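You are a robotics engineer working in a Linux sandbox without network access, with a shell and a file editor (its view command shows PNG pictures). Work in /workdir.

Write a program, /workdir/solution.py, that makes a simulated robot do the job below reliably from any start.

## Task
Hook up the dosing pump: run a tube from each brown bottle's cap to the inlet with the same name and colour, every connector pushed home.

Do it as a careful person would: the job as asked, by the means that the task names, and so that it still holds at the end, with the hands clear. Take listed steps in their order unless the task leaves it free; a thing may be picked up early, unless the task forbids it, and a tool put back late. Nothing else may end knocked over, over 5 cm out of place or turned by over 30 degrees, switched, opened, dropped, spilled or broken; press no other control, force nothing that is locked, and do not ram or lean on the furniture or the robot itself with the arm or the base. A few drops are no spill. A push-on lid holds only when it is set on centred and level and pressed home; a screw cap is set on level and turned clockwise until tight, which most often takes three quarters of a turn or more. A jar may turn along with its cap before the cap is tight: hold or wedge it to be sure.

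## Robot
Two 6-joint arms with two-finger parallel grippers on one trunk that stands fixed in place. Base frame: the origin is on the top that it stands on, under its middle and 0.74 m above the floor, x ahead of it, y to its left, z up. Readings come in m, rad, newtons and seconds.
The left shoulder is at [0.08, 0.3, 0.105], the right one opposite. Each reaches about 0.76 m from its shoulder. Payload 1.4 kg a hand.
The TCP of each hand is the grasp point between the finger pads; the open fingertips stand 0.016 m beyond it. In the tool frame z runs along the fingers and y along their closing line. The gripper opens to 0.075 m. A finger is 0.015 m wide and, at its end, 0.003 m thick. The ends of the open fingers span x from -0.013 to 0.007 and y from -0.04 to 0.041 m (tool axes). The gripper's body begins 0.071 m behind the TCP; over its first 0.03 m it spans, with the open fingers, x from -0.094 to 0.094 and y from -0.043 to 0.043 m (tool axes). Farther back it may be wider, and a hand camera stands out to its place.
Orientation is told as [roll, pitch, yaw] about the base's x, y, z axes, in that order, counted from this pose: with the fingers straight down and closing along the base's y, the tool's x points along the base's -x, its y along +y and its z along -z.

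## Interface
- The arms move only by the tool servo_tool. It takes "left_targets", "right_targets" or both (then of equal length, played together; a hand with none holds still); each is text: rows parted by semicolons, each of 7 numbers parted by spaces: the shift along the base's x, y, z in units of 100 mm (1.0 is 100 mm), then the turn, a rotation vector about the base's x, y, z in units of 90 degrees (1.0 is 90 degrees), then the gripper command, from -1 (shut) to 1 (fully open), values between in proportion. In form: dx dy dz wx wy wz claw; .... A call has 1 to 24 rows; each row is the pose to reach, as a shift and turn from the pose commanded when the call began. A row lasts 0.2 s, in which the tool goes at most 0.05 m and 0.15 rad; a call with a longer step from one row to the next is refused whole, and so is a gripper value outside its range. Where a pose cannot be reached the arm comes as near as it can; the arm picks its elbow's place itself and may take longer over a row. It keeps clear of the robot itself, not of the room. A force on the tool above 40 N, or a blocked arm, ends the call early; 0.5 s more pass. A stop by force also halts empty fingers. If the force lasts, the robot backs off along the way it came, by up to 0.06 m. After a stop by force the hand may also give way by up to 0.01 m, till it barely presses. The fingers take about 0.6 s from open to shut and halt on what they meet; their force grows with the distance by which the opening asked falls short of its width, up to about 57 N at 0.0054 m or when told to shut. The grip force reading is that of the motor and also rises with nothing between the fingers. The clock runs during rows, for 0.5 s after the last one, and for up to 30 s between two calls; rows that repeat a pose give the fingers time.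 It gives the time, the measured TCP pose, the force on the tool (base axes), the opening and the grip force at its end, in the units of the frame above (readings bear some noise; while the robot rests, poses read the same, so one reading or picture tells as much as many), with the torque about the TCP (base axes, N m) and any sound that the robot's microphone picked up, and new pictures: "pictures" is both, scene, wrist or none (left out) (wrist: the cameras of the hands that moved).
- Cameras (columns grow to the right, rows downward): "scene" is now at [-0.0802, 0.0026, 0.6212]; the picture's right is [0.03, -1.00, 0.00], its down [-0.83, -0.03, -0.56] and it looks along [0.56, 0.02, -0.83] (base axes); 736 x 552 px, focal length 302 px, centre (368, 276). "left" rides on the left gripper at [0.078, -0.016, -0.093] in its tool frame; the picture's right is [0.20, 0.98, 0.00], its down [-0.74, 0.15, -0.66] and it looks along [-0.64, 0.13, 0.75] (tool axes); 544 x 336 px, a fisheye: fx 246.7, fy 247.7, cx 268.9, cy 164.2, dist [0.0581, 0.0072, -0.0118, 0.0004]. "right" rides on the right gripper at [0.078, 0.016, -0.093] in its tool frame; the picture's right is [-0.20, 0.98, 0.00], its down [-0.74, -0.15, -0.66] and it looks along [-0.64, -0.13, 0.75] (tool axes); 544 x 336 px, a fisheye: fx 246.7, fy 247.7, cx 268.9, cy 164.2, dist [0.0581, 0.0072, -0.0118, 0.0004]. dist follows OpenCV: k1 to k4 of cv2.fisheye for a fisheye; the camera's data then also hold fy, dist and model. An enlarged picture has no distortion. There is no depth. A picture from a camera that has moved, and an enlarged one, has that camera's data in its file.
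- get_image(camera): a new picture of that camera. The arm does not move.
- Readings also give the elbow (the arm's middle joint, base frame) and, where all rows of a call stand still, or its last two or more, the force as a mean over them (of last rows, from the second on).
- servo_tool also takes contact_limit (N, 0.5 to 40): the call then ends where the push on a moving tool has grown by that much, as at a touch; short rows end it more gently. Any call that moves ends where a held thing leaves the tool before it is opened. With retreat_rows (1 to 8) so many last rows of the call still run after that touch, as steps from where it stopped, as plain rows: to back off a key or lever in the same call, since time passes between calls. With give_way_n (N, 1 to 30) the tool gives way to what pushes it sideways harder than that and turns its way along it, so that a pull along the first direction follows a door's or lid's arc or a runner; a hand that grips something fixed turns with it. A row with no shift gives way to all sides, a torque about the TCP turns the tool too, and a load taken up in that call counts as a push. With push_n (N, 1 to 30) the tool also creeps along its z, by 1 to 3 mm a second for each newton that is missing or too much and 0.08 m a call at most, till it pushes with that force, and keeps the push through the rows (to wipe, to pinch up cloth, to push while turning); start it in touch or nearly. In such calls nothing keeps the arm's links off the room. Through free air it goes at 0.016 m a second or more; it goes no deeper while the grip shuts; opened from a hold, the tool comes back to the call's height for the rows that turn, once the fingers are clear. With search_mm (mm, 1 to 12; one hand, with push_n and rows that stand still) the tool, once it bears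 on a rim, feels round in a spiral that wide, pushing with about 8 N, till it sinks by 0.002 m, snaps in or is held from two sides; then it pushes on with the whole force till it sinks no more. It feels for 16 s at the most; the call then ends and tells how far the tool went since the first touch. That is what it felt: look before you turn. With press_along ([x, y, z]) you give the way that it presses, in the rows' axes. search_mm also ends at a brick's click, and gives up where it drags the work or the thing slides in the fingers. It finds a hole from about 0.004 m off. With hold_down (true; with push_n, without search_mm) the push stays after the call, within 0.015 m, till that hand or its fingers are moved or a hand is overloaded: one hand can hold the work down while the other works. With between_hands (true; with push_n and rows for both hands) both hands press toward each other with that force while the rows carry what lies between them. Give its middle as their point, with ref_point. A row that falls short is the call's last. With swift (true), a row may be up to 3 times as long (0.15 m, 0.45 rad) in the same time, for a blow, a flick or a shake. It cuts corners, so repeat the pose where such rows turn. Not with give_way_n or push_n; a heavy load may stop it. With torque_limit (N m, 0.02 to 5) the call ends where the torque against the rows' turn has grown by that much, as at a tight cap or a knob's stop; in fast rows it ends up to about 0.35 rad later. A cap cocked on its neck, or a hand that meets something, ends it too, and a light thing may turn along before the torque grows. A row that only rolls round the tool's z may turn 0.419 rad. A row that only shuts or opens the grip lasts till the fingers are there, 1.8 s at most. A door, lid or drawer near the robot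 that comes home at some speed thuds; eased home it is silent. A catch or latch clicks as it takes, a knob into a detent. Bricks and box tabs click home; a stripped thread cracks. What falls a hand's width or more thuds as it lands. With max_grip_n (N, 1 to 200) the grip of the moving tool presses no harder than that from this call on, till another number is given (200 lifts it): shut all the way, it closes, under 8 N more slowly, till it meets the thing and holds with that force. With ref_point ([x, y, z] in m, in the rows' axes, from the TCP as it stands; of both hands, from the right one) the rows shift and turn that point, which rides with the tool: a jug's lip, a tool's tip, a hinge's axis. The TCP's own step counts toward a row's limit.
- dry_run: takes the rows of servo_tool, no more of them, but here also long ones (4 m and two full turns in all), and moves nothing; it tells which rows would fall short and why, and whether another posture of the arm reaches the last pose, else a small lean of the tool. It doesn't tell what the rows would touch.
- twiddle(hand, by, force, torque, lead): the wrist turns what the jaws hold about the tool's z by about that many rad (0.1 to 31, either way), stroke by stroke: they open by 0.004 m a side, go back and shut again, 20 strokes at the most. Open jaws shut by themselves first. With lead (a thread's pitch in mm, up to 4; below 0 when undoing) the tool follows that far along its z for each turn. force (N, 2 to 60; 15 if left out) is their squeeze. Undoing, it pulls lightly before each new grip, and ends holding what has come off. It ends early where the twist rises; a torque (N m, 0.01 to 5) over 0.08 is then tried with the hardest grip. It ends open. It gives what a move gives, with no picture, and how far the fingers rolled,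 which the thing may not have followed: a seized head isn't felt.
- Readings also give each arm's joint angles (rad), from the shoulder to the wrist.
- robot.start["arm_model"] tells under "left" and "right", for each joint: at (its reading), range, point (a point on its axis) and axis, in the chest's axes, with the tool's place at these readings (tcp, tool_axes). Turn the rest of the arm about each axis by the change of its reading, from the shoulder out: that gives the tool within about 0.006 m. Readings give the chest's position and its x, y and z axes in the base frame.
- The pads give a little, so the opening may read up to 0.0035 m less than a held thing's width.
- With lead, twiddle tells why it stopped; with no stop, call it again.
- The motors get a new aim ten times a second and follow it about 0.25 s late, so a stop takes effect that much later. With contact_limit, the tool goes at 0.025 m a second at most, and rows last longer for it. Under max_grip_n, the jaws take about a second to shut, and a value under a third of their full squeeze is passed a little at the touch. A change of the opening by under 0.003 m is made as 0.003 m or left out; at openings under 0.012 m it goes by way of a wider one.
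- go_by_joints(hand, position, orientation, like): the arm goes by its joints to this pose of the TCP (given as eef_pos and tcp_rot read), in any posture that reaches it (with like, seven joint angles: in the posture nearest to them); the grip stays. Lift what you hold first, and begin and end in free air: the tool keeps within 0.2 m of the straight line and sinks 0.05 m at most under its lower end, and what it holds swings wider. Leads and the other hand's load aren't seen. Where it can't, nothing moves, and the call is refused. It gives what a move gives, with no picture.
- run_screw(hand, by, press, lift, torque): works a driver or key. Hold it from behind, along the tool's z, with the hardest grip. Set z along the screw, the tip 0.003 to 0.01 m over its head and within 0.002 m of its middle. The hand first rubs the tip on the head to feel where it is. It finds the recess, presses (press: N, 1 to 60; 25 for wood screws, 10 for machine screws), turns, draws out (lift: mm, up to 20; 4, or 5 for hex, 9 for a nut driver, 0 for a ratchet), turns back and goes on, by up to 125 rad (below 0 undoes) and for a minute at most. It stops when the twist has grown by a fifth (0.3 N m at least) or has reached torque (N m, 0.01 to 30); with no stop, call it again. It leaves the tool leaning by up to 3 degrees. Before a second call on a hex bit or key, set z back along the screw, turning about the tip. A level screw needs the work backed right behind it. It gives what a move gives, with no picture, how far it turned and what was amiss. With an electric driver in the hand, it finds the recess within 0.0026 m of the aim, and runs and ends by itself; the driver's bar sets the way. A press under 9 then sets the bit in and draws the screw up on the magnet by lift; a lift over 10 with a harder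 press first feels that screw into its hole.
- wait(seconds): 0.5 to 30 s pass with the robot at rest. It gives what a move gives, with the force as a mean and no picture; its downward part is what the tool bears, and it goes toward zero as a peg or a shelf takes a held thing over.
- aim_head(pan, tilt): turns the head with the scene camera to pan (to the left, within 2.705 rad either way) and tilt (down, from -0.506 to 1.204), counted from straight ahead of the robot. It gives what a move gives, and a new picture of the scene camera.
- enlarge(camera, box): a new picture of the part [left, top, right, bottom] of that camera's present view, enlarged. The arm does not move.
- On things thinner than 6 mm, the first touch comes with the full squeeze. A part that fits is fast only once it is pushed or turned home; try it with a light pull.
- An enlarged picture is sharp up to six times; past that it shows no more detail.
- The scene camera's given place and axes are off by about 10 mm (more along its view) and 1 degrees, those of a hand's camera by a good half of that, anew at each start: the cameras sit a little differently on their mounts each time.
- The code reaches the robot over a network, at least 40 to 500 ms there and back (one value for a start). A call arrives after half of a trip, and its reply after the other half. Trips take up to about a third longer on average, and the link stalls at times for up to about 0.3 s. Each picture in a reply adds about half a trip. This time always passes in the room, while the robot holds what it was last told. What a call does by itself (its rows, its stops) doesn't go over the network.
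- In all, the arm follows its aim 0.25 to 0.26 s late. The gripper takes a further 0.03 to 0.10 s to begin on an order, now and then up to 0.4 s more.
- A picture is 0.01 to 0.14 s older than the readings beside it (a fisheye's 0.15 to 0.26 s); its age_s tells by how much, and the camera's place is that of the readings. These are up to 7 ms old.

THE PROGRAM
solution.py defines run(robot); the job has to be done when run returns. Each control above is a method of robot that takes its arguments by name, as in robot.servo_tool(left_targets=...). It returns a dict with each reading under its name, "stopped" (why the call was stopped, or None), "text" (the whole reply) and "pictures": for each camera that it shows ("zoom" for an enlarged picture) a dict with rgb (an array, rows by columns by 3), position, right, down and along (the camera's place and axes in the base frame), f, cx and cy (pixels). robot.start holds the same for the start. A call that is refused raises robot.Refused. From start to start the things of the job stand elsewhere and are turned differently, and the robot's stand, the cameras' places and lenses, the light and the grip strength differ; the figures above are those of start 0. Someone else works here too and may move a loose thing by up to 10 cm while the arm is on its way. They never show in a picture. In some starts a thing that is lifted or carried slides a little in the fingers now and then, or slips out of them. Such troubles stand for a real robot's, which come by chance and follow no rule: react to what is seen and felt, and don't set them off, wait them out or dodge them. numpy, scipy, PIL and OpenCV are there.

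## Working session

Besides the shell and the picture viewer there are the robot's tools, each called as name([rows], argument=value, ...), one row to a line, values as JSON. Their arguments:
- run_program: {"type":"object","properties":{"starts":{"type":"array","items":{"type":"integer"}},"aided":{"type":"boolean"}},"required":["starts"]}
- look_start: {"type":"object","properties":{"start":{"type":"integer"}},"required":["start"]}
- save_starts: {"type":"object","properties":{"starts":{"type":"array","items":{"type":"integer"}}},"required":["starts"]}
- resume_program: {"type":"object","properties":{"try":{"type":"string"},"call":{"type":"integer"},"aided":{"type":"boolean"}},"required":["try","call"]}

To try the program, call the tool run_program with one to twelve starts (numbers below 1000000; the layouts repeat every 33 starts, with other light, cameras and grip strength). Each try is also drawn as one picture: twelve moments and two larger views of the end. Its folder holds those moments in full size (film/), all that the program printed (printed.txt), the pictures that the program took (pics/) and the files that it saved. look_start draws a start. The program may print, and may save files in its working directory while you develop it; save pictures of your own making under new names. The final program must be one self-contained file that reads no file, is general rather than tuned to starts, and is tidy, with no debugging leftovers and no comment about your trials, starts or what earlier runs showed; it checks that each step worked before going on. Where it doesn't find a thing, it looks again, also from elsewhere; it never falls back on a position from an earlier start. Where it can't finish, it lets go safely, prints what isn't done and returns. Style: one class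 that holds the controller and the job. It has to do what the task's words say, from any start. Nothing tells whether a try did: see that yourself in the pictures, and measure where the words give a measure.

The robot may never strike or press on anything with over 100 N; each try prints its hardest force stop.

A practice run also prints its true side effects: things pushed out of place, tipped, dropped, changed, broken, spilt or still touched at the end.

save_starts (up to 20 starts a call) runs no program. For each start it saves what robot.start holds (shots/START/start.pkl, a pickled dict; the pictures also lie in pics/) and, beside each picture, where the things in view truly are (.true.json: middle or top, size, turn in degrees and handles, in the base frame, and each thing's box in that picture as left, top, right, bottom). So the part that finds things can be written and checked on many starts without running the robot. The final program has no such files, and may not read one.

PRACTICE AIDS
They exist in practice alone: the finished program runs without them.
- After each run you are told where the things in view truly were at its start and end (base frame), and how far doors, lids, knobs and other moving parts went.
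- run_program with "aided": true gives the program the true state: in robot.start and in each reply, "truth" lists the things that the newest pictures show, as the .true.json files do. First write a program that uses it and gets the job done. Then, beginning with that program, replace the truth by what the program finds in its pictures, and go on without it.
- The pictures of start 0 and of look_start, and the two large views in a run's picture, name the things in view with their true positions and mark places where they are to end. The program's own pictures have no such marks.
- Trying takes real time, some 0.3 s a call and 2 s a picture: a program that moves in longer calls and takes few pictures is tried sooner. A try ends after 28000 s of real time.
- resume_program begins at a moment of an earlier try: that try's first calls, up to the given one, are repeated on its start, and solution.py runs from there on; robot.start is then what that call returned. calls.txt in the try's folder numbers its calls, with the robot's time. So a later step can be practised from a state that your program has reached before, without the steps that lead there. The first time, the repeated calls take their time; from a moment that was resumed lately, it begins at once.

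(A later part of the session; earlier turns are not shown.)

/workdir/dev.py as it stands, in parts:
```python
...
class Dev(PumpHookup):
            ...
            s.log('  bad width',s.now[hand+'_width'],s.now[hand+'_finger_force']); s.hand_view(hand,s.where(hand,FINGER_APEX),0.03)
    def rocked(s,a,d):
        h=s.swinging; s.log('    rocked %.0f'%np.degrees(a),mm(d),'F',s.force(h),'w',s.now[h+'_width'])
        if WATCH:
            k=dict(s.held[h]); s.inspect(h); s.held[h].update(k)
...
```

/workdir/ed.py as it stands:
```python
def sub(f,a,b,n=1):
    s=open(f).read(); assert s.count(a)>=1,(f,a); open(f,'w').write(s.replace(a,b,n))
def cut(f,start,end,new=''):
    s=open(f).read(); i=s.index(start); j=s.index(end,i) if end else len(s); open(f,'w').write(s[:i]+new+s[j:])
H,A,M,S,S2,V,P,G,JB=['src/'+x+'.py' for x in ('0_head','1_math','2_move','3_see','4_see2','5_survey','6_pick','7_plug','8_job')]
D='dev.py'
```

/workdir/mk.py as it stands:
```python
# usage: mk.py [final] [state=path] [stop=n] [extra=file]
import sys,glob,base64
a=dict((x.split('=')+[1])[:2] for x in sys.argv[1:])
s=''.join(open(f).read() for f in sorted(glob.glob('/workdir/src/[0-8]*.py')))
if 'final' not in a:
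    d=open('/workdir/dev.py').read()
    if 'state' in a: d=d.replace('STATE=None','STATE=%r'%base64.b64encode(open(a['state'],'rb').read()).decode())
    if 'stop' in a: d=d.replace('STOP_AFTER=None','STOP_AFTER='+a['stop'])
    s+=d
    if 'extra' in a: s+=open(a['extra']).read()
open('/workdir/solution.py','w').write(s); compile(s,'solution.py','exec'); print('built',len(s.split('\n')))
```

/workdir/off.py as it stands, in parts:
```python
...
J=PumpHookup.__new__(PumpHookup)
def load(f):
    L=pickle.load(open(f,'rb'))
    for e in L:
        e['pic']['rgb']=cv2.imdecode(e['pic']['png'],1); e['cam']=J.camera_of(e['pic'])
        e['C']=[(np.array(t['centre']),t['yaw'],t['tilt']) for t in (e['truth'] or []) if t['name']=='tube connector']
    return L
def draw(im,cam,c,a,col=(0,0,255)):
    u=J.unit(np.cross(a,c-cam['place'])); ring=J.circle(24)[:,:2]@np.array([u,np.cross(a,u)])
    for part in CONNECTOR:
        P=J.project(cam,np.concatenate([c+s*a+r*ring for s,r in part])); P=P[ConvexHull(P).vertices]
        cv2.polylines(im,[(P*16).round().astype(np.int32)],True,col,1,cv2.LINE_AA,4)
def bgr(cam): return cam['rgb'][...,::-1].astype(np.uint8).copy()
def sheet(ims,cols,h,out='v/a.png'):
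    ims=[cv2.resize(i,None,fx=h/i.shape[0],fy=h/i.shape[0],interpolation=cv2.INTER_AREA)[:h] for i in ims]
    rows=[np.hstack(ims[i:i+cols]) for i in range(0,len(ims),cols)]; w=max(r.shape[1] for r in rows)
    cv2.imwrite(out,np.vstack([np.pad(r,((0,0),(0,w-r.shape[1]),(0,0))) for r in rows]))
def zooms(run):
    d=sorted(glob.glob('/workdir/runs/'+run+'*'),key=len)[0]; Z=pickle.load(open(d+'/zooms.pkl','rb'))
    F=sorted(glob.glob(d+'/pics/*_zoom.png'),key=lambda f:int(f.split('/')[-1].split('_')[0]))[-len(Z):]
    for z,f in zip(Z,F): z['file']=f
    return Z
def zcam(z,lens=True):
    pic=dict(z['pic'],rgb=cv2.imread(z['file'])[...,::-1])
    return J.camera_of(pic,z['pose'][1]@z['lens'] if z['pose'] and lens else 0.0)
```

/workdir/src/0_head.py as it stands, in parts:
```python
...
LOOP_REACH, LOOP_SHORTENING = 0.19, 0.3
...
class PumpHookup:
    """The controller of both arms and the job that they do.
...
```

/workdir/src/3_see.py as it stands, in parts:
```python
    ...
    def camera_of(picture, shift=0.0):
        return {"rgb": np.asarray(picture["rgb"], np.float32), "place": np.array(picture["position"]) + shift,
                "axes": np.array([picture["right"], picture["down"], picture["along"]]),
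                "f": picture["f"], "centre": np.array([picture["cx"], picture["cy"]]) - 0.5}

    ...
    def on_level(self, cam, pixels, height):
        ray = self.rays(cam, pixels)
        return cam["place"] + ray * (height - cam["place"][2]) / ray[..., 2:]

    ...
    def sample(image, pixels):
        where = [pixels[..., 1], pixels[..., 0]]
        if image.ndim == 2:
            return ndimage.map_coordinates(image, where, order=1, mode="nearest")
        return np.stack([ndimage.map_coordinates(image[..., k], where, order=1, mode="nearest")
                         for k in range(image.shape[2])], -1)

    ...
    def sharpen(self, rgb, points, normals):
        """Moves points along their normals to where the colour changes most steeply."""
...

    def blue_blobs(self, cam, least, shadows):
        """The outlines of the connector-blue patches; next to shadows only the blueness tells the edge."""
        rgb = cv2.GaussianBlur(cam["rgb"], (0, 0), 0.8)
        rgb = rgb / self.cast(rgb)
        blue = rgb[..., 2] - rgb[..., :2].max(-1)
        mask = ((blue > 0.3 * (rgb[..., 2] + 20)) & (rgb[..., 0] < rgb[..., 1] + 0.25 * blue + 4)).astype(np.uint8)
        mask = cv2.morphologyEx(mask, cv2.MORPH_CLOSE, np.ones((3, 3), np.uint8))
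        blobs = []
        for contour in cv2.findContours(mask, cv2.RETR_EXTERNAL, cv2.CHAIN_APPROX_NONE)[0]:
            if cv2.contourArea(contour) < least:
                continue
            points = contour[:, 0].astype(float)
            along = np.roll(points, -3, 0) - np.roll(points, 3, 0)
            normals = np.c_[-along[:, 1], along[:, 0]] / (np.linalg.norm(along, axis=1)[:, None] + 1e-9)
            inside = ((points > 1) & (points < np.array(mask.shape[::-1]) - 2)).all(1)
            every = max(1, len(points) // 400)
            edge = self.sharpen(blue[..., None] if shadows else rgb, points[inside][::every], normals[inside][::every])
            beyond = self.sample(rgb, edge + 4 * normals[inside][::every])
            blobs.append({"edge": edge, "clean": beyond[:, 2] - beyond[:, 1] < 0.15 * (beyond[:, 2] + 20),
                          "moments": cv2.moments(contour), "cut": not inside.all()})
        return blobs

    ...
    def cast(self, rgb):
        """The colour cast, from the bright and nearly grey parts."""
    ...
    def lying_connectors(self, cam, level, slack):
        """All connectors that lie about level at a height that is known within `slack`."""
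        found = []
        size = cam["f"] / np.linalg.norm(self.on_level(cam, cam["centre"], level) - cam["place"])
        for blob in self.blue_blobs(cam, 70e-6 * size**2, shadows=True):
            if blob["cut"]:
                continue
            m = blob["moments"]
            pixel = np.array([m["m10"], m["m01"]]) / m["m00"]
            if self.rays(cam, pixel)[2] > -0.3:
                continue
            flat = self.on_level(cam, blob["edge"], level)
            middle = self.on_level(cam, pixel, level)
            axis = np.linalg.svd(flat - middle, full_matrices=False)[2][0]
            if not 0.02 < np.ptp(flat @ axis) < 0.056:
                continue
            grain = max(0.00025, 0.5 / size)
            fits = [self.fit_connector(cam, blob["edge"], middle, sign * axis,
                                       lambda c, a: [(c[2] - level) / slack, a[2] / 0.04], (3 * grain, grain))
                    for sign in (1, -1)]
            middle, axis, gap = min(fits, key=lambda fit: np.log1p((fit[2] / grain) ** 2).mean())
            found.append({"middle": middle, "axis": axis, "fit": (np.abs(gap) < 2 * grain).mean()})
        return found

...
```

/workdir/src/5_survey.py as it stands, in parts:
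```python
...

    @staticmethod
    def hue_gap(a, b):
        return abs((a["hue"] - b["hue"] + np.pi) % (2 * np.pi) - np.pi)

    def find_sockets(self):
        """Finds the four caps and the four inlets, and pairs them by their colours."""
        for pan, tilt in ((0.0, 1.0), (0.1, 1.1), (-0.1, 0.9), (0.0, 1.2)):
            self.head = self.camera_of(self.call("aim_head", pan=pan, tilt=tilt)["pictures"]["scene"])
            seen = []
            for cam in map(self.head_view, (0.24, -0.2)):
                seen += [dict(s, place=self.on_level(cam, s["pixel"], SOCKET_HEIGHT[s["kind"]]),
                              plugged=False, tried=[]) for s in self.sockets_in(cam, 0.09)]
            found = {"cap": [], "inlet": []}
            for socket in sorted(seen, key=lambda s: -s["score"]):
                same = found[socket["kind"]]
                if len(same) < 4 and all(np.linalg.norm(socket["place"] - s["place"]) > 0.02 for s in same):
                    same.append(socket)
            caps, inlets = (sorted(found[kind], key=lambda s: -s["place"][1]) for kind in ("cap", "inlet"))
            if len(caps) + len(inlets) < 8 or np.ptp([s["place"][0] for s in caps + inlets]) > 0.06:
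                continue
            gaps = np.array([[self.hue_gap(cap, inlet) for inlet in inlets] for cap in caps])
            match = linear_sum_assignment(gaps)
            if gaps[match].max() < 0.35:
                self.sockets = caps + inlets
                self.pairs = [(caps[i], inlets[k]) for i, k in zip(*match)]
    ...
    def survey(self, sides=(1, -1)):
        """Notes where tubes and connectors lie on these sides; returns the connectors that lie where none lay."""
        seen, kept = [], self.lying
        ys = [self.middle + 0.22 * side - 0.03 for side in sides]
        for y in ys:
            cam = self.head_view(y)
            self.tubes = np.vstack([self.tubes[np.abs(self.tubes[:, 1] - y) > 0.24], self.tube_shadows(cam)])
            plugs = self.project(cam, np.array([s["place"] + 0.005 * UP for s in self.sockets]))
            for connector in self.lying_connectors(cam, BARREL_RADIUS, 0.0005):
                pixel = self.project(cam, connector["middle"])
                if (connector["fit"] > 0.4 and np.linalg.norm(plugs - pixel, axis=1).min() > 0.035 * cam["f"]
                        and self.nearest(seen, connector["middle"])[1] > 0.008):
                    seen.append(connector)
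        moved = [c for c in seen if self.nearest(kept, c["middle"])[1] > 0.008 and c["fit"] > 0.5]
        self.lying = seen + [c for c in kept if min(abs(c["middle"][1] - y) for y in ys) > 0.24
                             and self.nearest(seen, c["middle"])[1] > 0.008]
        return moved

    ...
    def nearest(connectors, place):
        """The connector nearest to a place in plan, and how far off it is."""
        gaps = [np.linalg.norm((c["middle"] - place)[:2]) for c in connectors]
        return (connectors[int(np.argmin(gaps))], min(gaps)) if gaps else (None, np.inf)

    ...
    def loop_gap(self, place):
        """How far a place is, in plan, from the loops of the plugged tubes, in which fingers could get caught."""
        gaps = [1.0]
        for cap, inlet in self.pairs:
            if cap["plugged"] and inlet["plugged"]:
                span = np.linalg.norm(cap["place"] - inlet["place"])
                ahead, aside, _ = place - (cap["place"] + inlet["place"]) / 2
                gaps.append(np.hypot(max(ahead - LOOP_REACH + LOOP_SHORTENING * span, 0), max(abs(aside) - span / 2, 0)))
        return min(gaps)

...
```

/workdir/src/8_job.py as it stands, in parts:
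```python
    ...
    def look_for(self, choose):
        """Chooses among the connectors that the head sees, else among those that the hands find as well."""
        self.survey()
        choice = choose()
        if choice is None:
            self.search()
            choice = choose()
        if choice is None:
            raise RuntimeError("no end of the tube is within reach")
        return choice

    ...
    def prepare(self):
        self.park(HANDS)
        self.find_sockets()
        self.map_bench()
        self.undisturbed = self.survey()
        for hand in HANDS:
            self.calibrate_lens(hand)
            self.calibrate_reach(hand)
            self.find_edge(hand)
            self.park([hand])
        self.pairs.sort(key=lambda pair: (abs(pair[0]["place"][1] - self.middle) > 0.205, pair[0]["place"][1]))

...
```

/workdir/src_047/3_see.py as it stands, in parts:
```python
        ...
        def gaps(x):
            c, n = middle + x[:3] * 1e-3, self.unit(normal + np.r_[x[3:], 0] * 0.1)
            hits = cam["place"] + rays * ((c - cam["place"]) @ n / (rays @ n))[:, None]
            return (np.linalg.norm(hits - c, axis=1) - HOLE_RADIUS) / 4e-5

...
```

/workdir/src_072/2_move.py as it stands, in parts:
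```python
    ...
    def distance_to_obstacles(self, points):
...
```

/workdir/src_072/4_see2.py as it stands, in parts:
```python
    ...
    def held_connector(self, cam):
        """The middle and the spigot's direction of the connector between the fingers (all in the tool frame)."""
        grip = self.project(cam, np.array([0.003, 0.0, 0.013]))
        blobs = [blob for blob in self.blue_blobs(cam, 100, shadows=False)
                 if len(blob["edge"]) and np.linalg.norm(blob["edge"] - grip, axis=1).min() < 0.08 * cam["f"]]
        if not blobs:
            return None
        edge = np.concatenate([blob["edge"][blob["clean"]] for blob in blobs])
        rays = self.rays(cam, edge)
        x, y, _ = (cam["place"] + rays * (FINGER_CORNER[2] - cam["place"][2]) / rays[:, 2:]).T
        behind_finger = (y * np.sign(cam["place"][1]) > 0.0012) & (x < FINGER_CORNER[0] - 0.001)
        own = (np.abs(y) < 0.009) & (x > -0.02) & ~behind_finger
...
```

```bash
cd /workdir && python3 - <<'E'
from ed import *
sub(JB,'''        self.undisturbed = self.survey()
''','''        self.survey()
        self.undisturbed = list(self.lying)
''')
sub(V,'''                span = np.linalg.norm(cap["place"] - inlet["place"])
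                ahead, aside, _ = place - (cap["place"] + inlet["place"]) / 2
                gaps.append(np.hypot(max(ahead - LOOP_REACH + LOOP_SHORTENING * span, 0), max(abs(aside) - span / 2, 0)))
''','''                span = abs(cap["place"][1] - inlet["place"][1])
                ahead, aside, _ = place - (cap["place"] + inlet["place"]) / 2
                outside = ahead - (LOOP_REACH - LOOP_SHORTENING * span), abs(aside) - span / 2
                gaps.append(np.linalg.norm(np.maximum(outside, 0)))
''')
cut(S,'    def blue_blobs','        blobs = []\n','''    @staticmethod
    def part_barrels(mask, radius):
        """Draws a gap between connectors that touch in a mask; only their barrels are thicker than this radius."""
        patches = ndimage.label(mask, np.ones((3, 3)))[0]
        cores, count = ndimage.label(cv2.distanceTransform(mask, cv2.DIST_L2, 5) > radius, np.ones((3, 3)))
        homes = ndimage.maximum(patches, cores, range(1, count + 1)) if count else []
        for home in {home for home in homes if homes.count(home) > 1}:
            closest = ndimage.distance_transform_edt((cores == 0) | (patches != home), return_indices=True)[1]
            owner = cores[tuple(closest)]
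            mask[(patches == home) & (ndimage.maximum_filter(owner, 3) > ndimage.minimum_filter(owner, 3))] = 0

    def blue_blobs(self, cam, least, lying_size=None):
        """The outlines of the connector-blue patches.

        For connectors on the bench, seen at `lying_size` pixels a metre, only blueness tells the edge from shadow.
        """
        rgb = cv2.GaussianBlur(cam["rgb"], (0, 0), 0.8)
        rgb = rgb / self.cast(rgb)
        blue = rgb[..., 2] - rgb[..., :2].max(-1)
        mask = ((blue > 0.3 * (rgb[..., 2] + 20)) & (rgb[..., 0] < rgb[..., 1] + 0.25 * blue + 4)).astype(np.uint8)
        mask = cv2.morphologyEx(mask, cv2.MORPH_CLOSE, np.ones((3, 3), np.uint8))
        if lying_size:
            self.part_barrels(mask, 0.0045 * lying_size)
''')
sub(S,'''            edge = self.sharpen(blue[..., None] if shadows else rgb, points[inside][::every], normals[inside][::every])
            beyond = self.sample(rgb, edge + 4 * normals[inside][::every])
''','''            points, normals = points[inside][::every], normals[inside][::every]
            edge = self.sharpen(blue[..., None] if lying_size else rgb, points, normals)
            beyond = self.sample(rgb, edge + 4 * normals)
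''')
sub(S,'self.blue_blobs(cam, 70e-6 * size**2, shadows=True)','self.blue_blobs(cam, 70e-6 * size**2, size)')
sub(S2,'self.blue_blobs(cam, 100, shadows=False)','self.blue_blobs(cam, 100)')
sub(S,"homes = ndimage.maximum(patches, cores, range(1, count + 1)) if count else []","homes = [patches[cores == core][0] for core in range(1, count + 1)]")
E
cat > t6.py <<'E'
from off import *
import json
ims=[]
for n in (498,510,512,514):
    f='runs/072_start104/pics/%d_zoom'%n; cam=J.camera_of(dict(json.load(open(f+'.json')),rgb=cv2.imread(f+'.png')[...,::-1]))
    t=time.time(); C=J.lying_connectors(cam,0.006,0.0005 if n==498 else 0.003); im=bgr(cam); print(n,round(time.time()-t,2),[(c['middle'].round(3),round(np.degrees(np.arctan2(c['axis'][1],c['axis'][0]))),round(c['fit'],2)) for c in C])
    for c in C: draw(im,cam,c['middle'],c['axis'])
    ims.append(im)
sheet(ims,2,550)
E
python3 t6.py
```

```text
498 0.56 [(array([ 0.276, -0.023,  0.006]), 175, np.float64(0.58)), (array([0.276, 0.034, 0.006]), 180, np.float64(0.51)), (array([ 0.378, -0.258,  0.006]), -166, np.float64(0.82)), (array([ 0.397, -0.24 ,  0.006]), -88, np.float64(0.8)), (array([ 0.442, -0.22 ,  0.006]), -96, np.float64(0.99))]
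510 0.34 [(array([ 0.442, -0.223,  0.009]), -97, np.float64(1.0)), (array([ 0.397, -0.253,  0.007]), 68, np.float64(0.45)), (array([ 0.377, -0.257,  0.008]), -143, np.float64(0.97))]
512 0.02 []
514 0.15 [(array([0.234, 0.243, 0.012]), -94, np.float64(0.41))]
```

View /workdir/v/a.png

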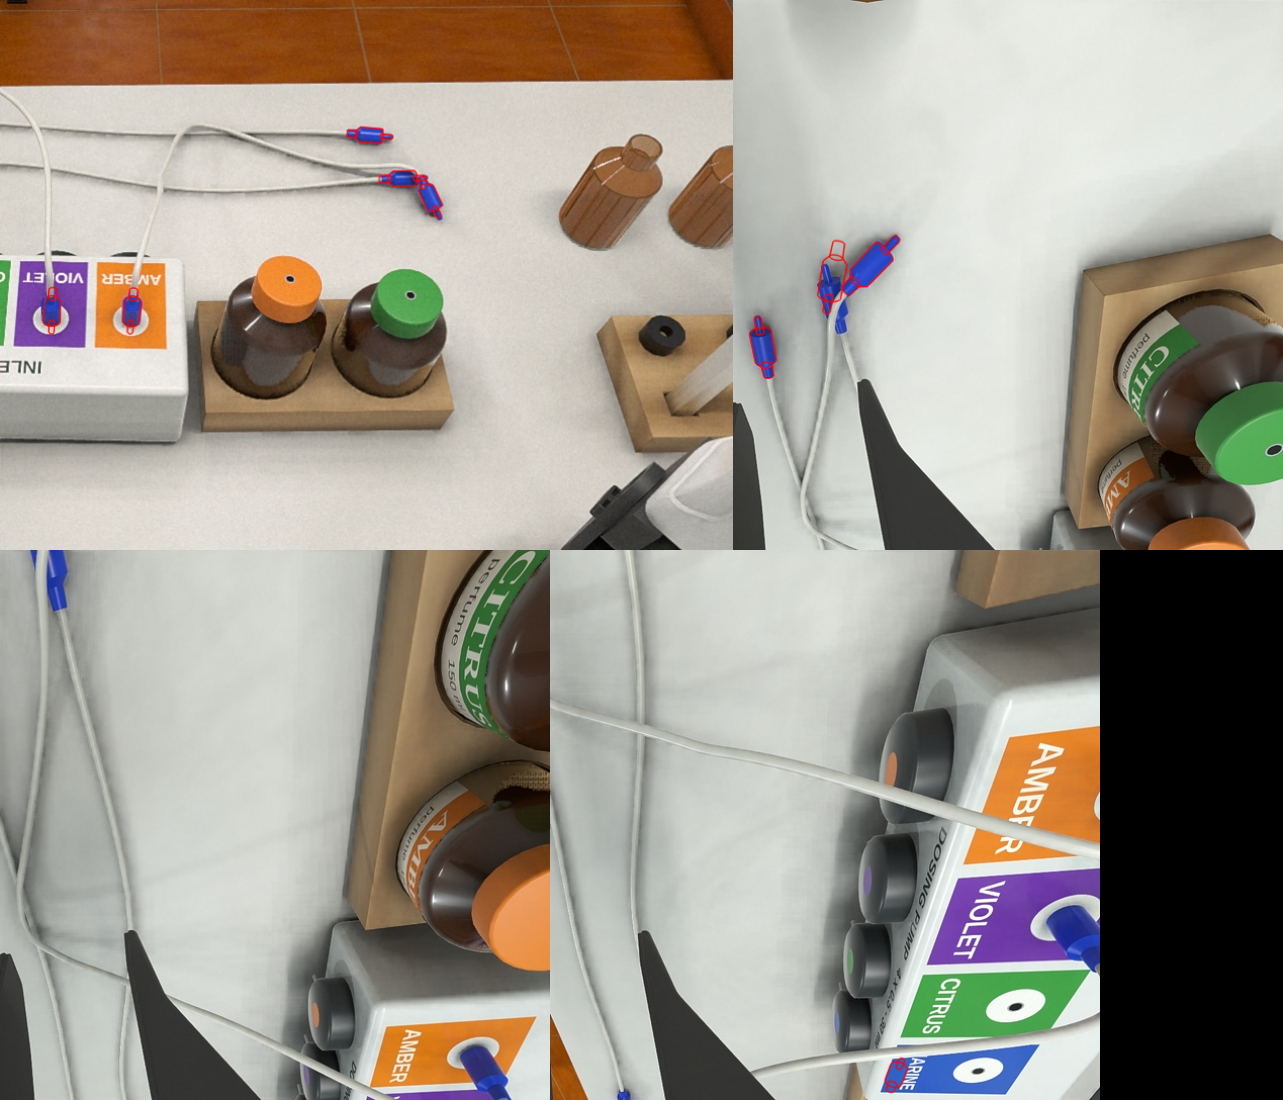

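```bash
cd /workdir && cat > t7.py <<'E'
from off import *
import sys
n=0;d=0
for r in sorted(glob.glob('runs/071_*'))[:12]:
    for z in zooms(r[5:]):
        if z['caller'] not in (['survey'],['pick']): continue
        cam=zcam(z); size=cam['f']/np.linalg.norm(J.on_level(cam,cam['centre'],0.006)-cam['place'])
        cut=[]
        orig=PumpHookup.part_barrels
        def pb(mask,radius):
            a=mask.sum(); orig(mask,radius); cut.append(a-mask.sum())
        J.part_barrels=pb; J.blue_blobs(cam,70e-6*size**2,size); n+=1
        if cut[0]: d+=1; print(z['file'],z['caller'],cut[0])
print(n,d)
E
python3 t7.py | tail -20
```

```text
/workdir/runs/071_start87/pics/484_zoom.png ['survey'] 97
/workdir/runs/071_start87/pics/511_zoom.png ['survey'] 97
/workdir/runs/071_start87/pics/663_zoom.png ['survey'] 96
/workdir/runs/071_start88/pics/006_zoom.png ['survey'] 178
/workdir/runs/071_start88/pics/082_zoom.png ['survey'] 179
/workdir/runs/071_start88/pics/112_zoom.png ['survey'] 178
/workdir/runs/071_start88/pics/122_zoom.png ['survey'] 178
/workdir/runs/071_start88/pics/290_zoom.png ['survey'] 178
/workdir/runs/071_start88/pics/494_zoom.png ['survey'] 179
/workdir/runs/071_start88/pics/675_zoom.png ['survey'] 178
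/workdir/runs/071_start89/pics/006_zoom.png ['survey'] 38
/workdir/runs/071_start89/pics/081_zoom.png ['survey'] 38
/workdir/runs/071_start89/pics/291_zoom.png ['survey'] 38
/workdir/runs/071_start89/pics/318_zoom.png ['survey'] 38
/workdir/runs/071_start89/pics/326_zoom.png ['survey'] 39
/workdir/runs/071_start89/pics/484_zoom.png ['survey'] 38
/workdir/runs/071_start89/pics/669_zoom.png ['survey'] 38
/workdir/runs/071_start92/pics/006_zoom.png ['survey'] 97
/workdir/runs/071_start92/pics/080_zoom.png ['survey'] 97
475 89
```

```bash
cd /workdir && cat > t7.py <<'E'
from off import *
ims=[];orig=PumpHookup.part_barrels
for r in sorted(glob.glob('runs/071_*')+glob.glob('runs/069_*')):
    for z in [z for z in zooms(r[5:]) if z['caller']==['survey']][:1]:
        cam=zcam(z)
        J.part_barrels=lambda m,r:None; A=J.lying_connectors(cam,0.006,0.0005)
        keep=[]
        def pb(m,r): orig(m,r); keep.append(m.copy())
        J.part_barrels=pb; B=J.lying_connectors(cam,0.006,0.0005)
        a,b=[[c for c in X if c['fit']>0.4] for X in (A,B)]
        if len(a)!=len(b):
            print(r,len(a),len(b),[(c['middle'].round(3),round(c['fit'],2)) for c in b if J.nearest(a,c['middle'])[1]>0.003])
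            im=bgr(cam); im[keep[0]>0]//=2
            for c in b: draw(im,cam,c['middle'],c['axis'])
            ims.append(im)
if ims: sheet(ims[:4],2,450)
E
python3 t7.py | tail -20
```

```text
runs/069_start66 3 4 [(array([0.256, 0.119, 0.006]), np.float64(0.44))]
runs/069_start73 4 5 [(array([0.26 , 0.114, 0.006]), np.float64(0.56))]
runs/071_start80 3 4 [(array([0.235, 0.134, 0.006]), np.float64(0.44))]
runs/071_start81 4 6 [(array([0.223, 0.143, 0.006]), np.float64(0.5)), (array([0.224, 0.12 , 0.006]), np.float64(0.53))]
runs/071_start82 4 6 [(array([0.279, 0.122, 0.006]), np.float64(0.49)), (array([0.28 , 0.15 , 0.006]), np.float64(0.49))]
runs/071_start85 4 5 [(array([0.315, 0.141, 0.006]), np.float64(0.43))]
runs/071_start87 4 6 [(array([0.258, 0.142, 0.006]), np.float64(0.5)), (array([0.258, 0.171, 0.006]), np.float64(0.45))]
runs/071_start92 4 5 [(array([0.268, 0.165, 0.006]), np.float64(0.42))]
```

```bash
cd /workdir && python3 - <<'E'
from ed import *
cut(S,'    def part_barrels','    def blue_blobs','''    def part_barrels(mask, size):
        """Draws a gap between two connectors that touch in a mask of `size` pixels a metre."""
        patches = ndimage.label(mask, np.ones((3, 3)))[0]
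        cores, count = ndimage.label(cv2.distanceTransform(mask, cv2.DIST_L2, 5) > 0.0045 * size, np.ones((3, 3)))
        homes = [patches[cores == core][0] for core in range(1, count + 1)]
        for home in set(homes):
            patch = patches == home
            if homes.count(home) == 2 and patch.sum() < 800e-6 * size**2:
                owner = cores[tuple(ndimage.distance_transform_edt(cores * patch == 0, return_indices=True)[1])]
                mask[patch & (ndimage.maximum_filter(owner, 3) > ndimage.minimum_filter(owner, 3))] = 0

''')
sub(S,'self.part_barrels(mask, 0.0045 * lying_size)','self.part_barrels(mask, lying_size)')
sub(V,'''                if (connector["fit"] > 0.4 and np.linalg.norm(plugs - pixel, axis=1).min() > 0.035 * cam["f"]
                        and self.nearest(seen, connector["middle"])[1] > 0.008):
                    seen.append(connector)
''','''                on_top = (np.linalg.norm(plugs - pixel, axis=1).min() < 0.035 * cam["f"]
                          or self.distance_to_obstacles(self.on_level(cam, pixel[None], 0.07))[0] < -0.004)
                if connector["fit"] > 0.4 and not on_top and self.nearest(seen, connector["middle"])[1] > 0.008:
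                    seen.append(connector)
''')
E
python3 t7.py | tail; python3 t6.py | head -1; sed -i 's/^    def rocked/    def rocked_unused/' dev.py; python3 mk.py; awk 'length>120{print FILENAME": "FNR": "length}' src/*.py
```

```text
498 0.5 [(array([ 0.276, -0.023,  0.006]), 175, np.float64(0.58)), (array([0.276, 0.034, 0.006]), 180, np.float64(0.51)), (array([ 0.378, -0.258,  0.006]), -166, np.float64(0.82)), (array([ 0.397, -0.24 ,  0.006]), -88, np.float64(0.8)), (array([ 0.442, -0.22 ,  0.006]), -96, np.float64(0.99))]
built 1572
```

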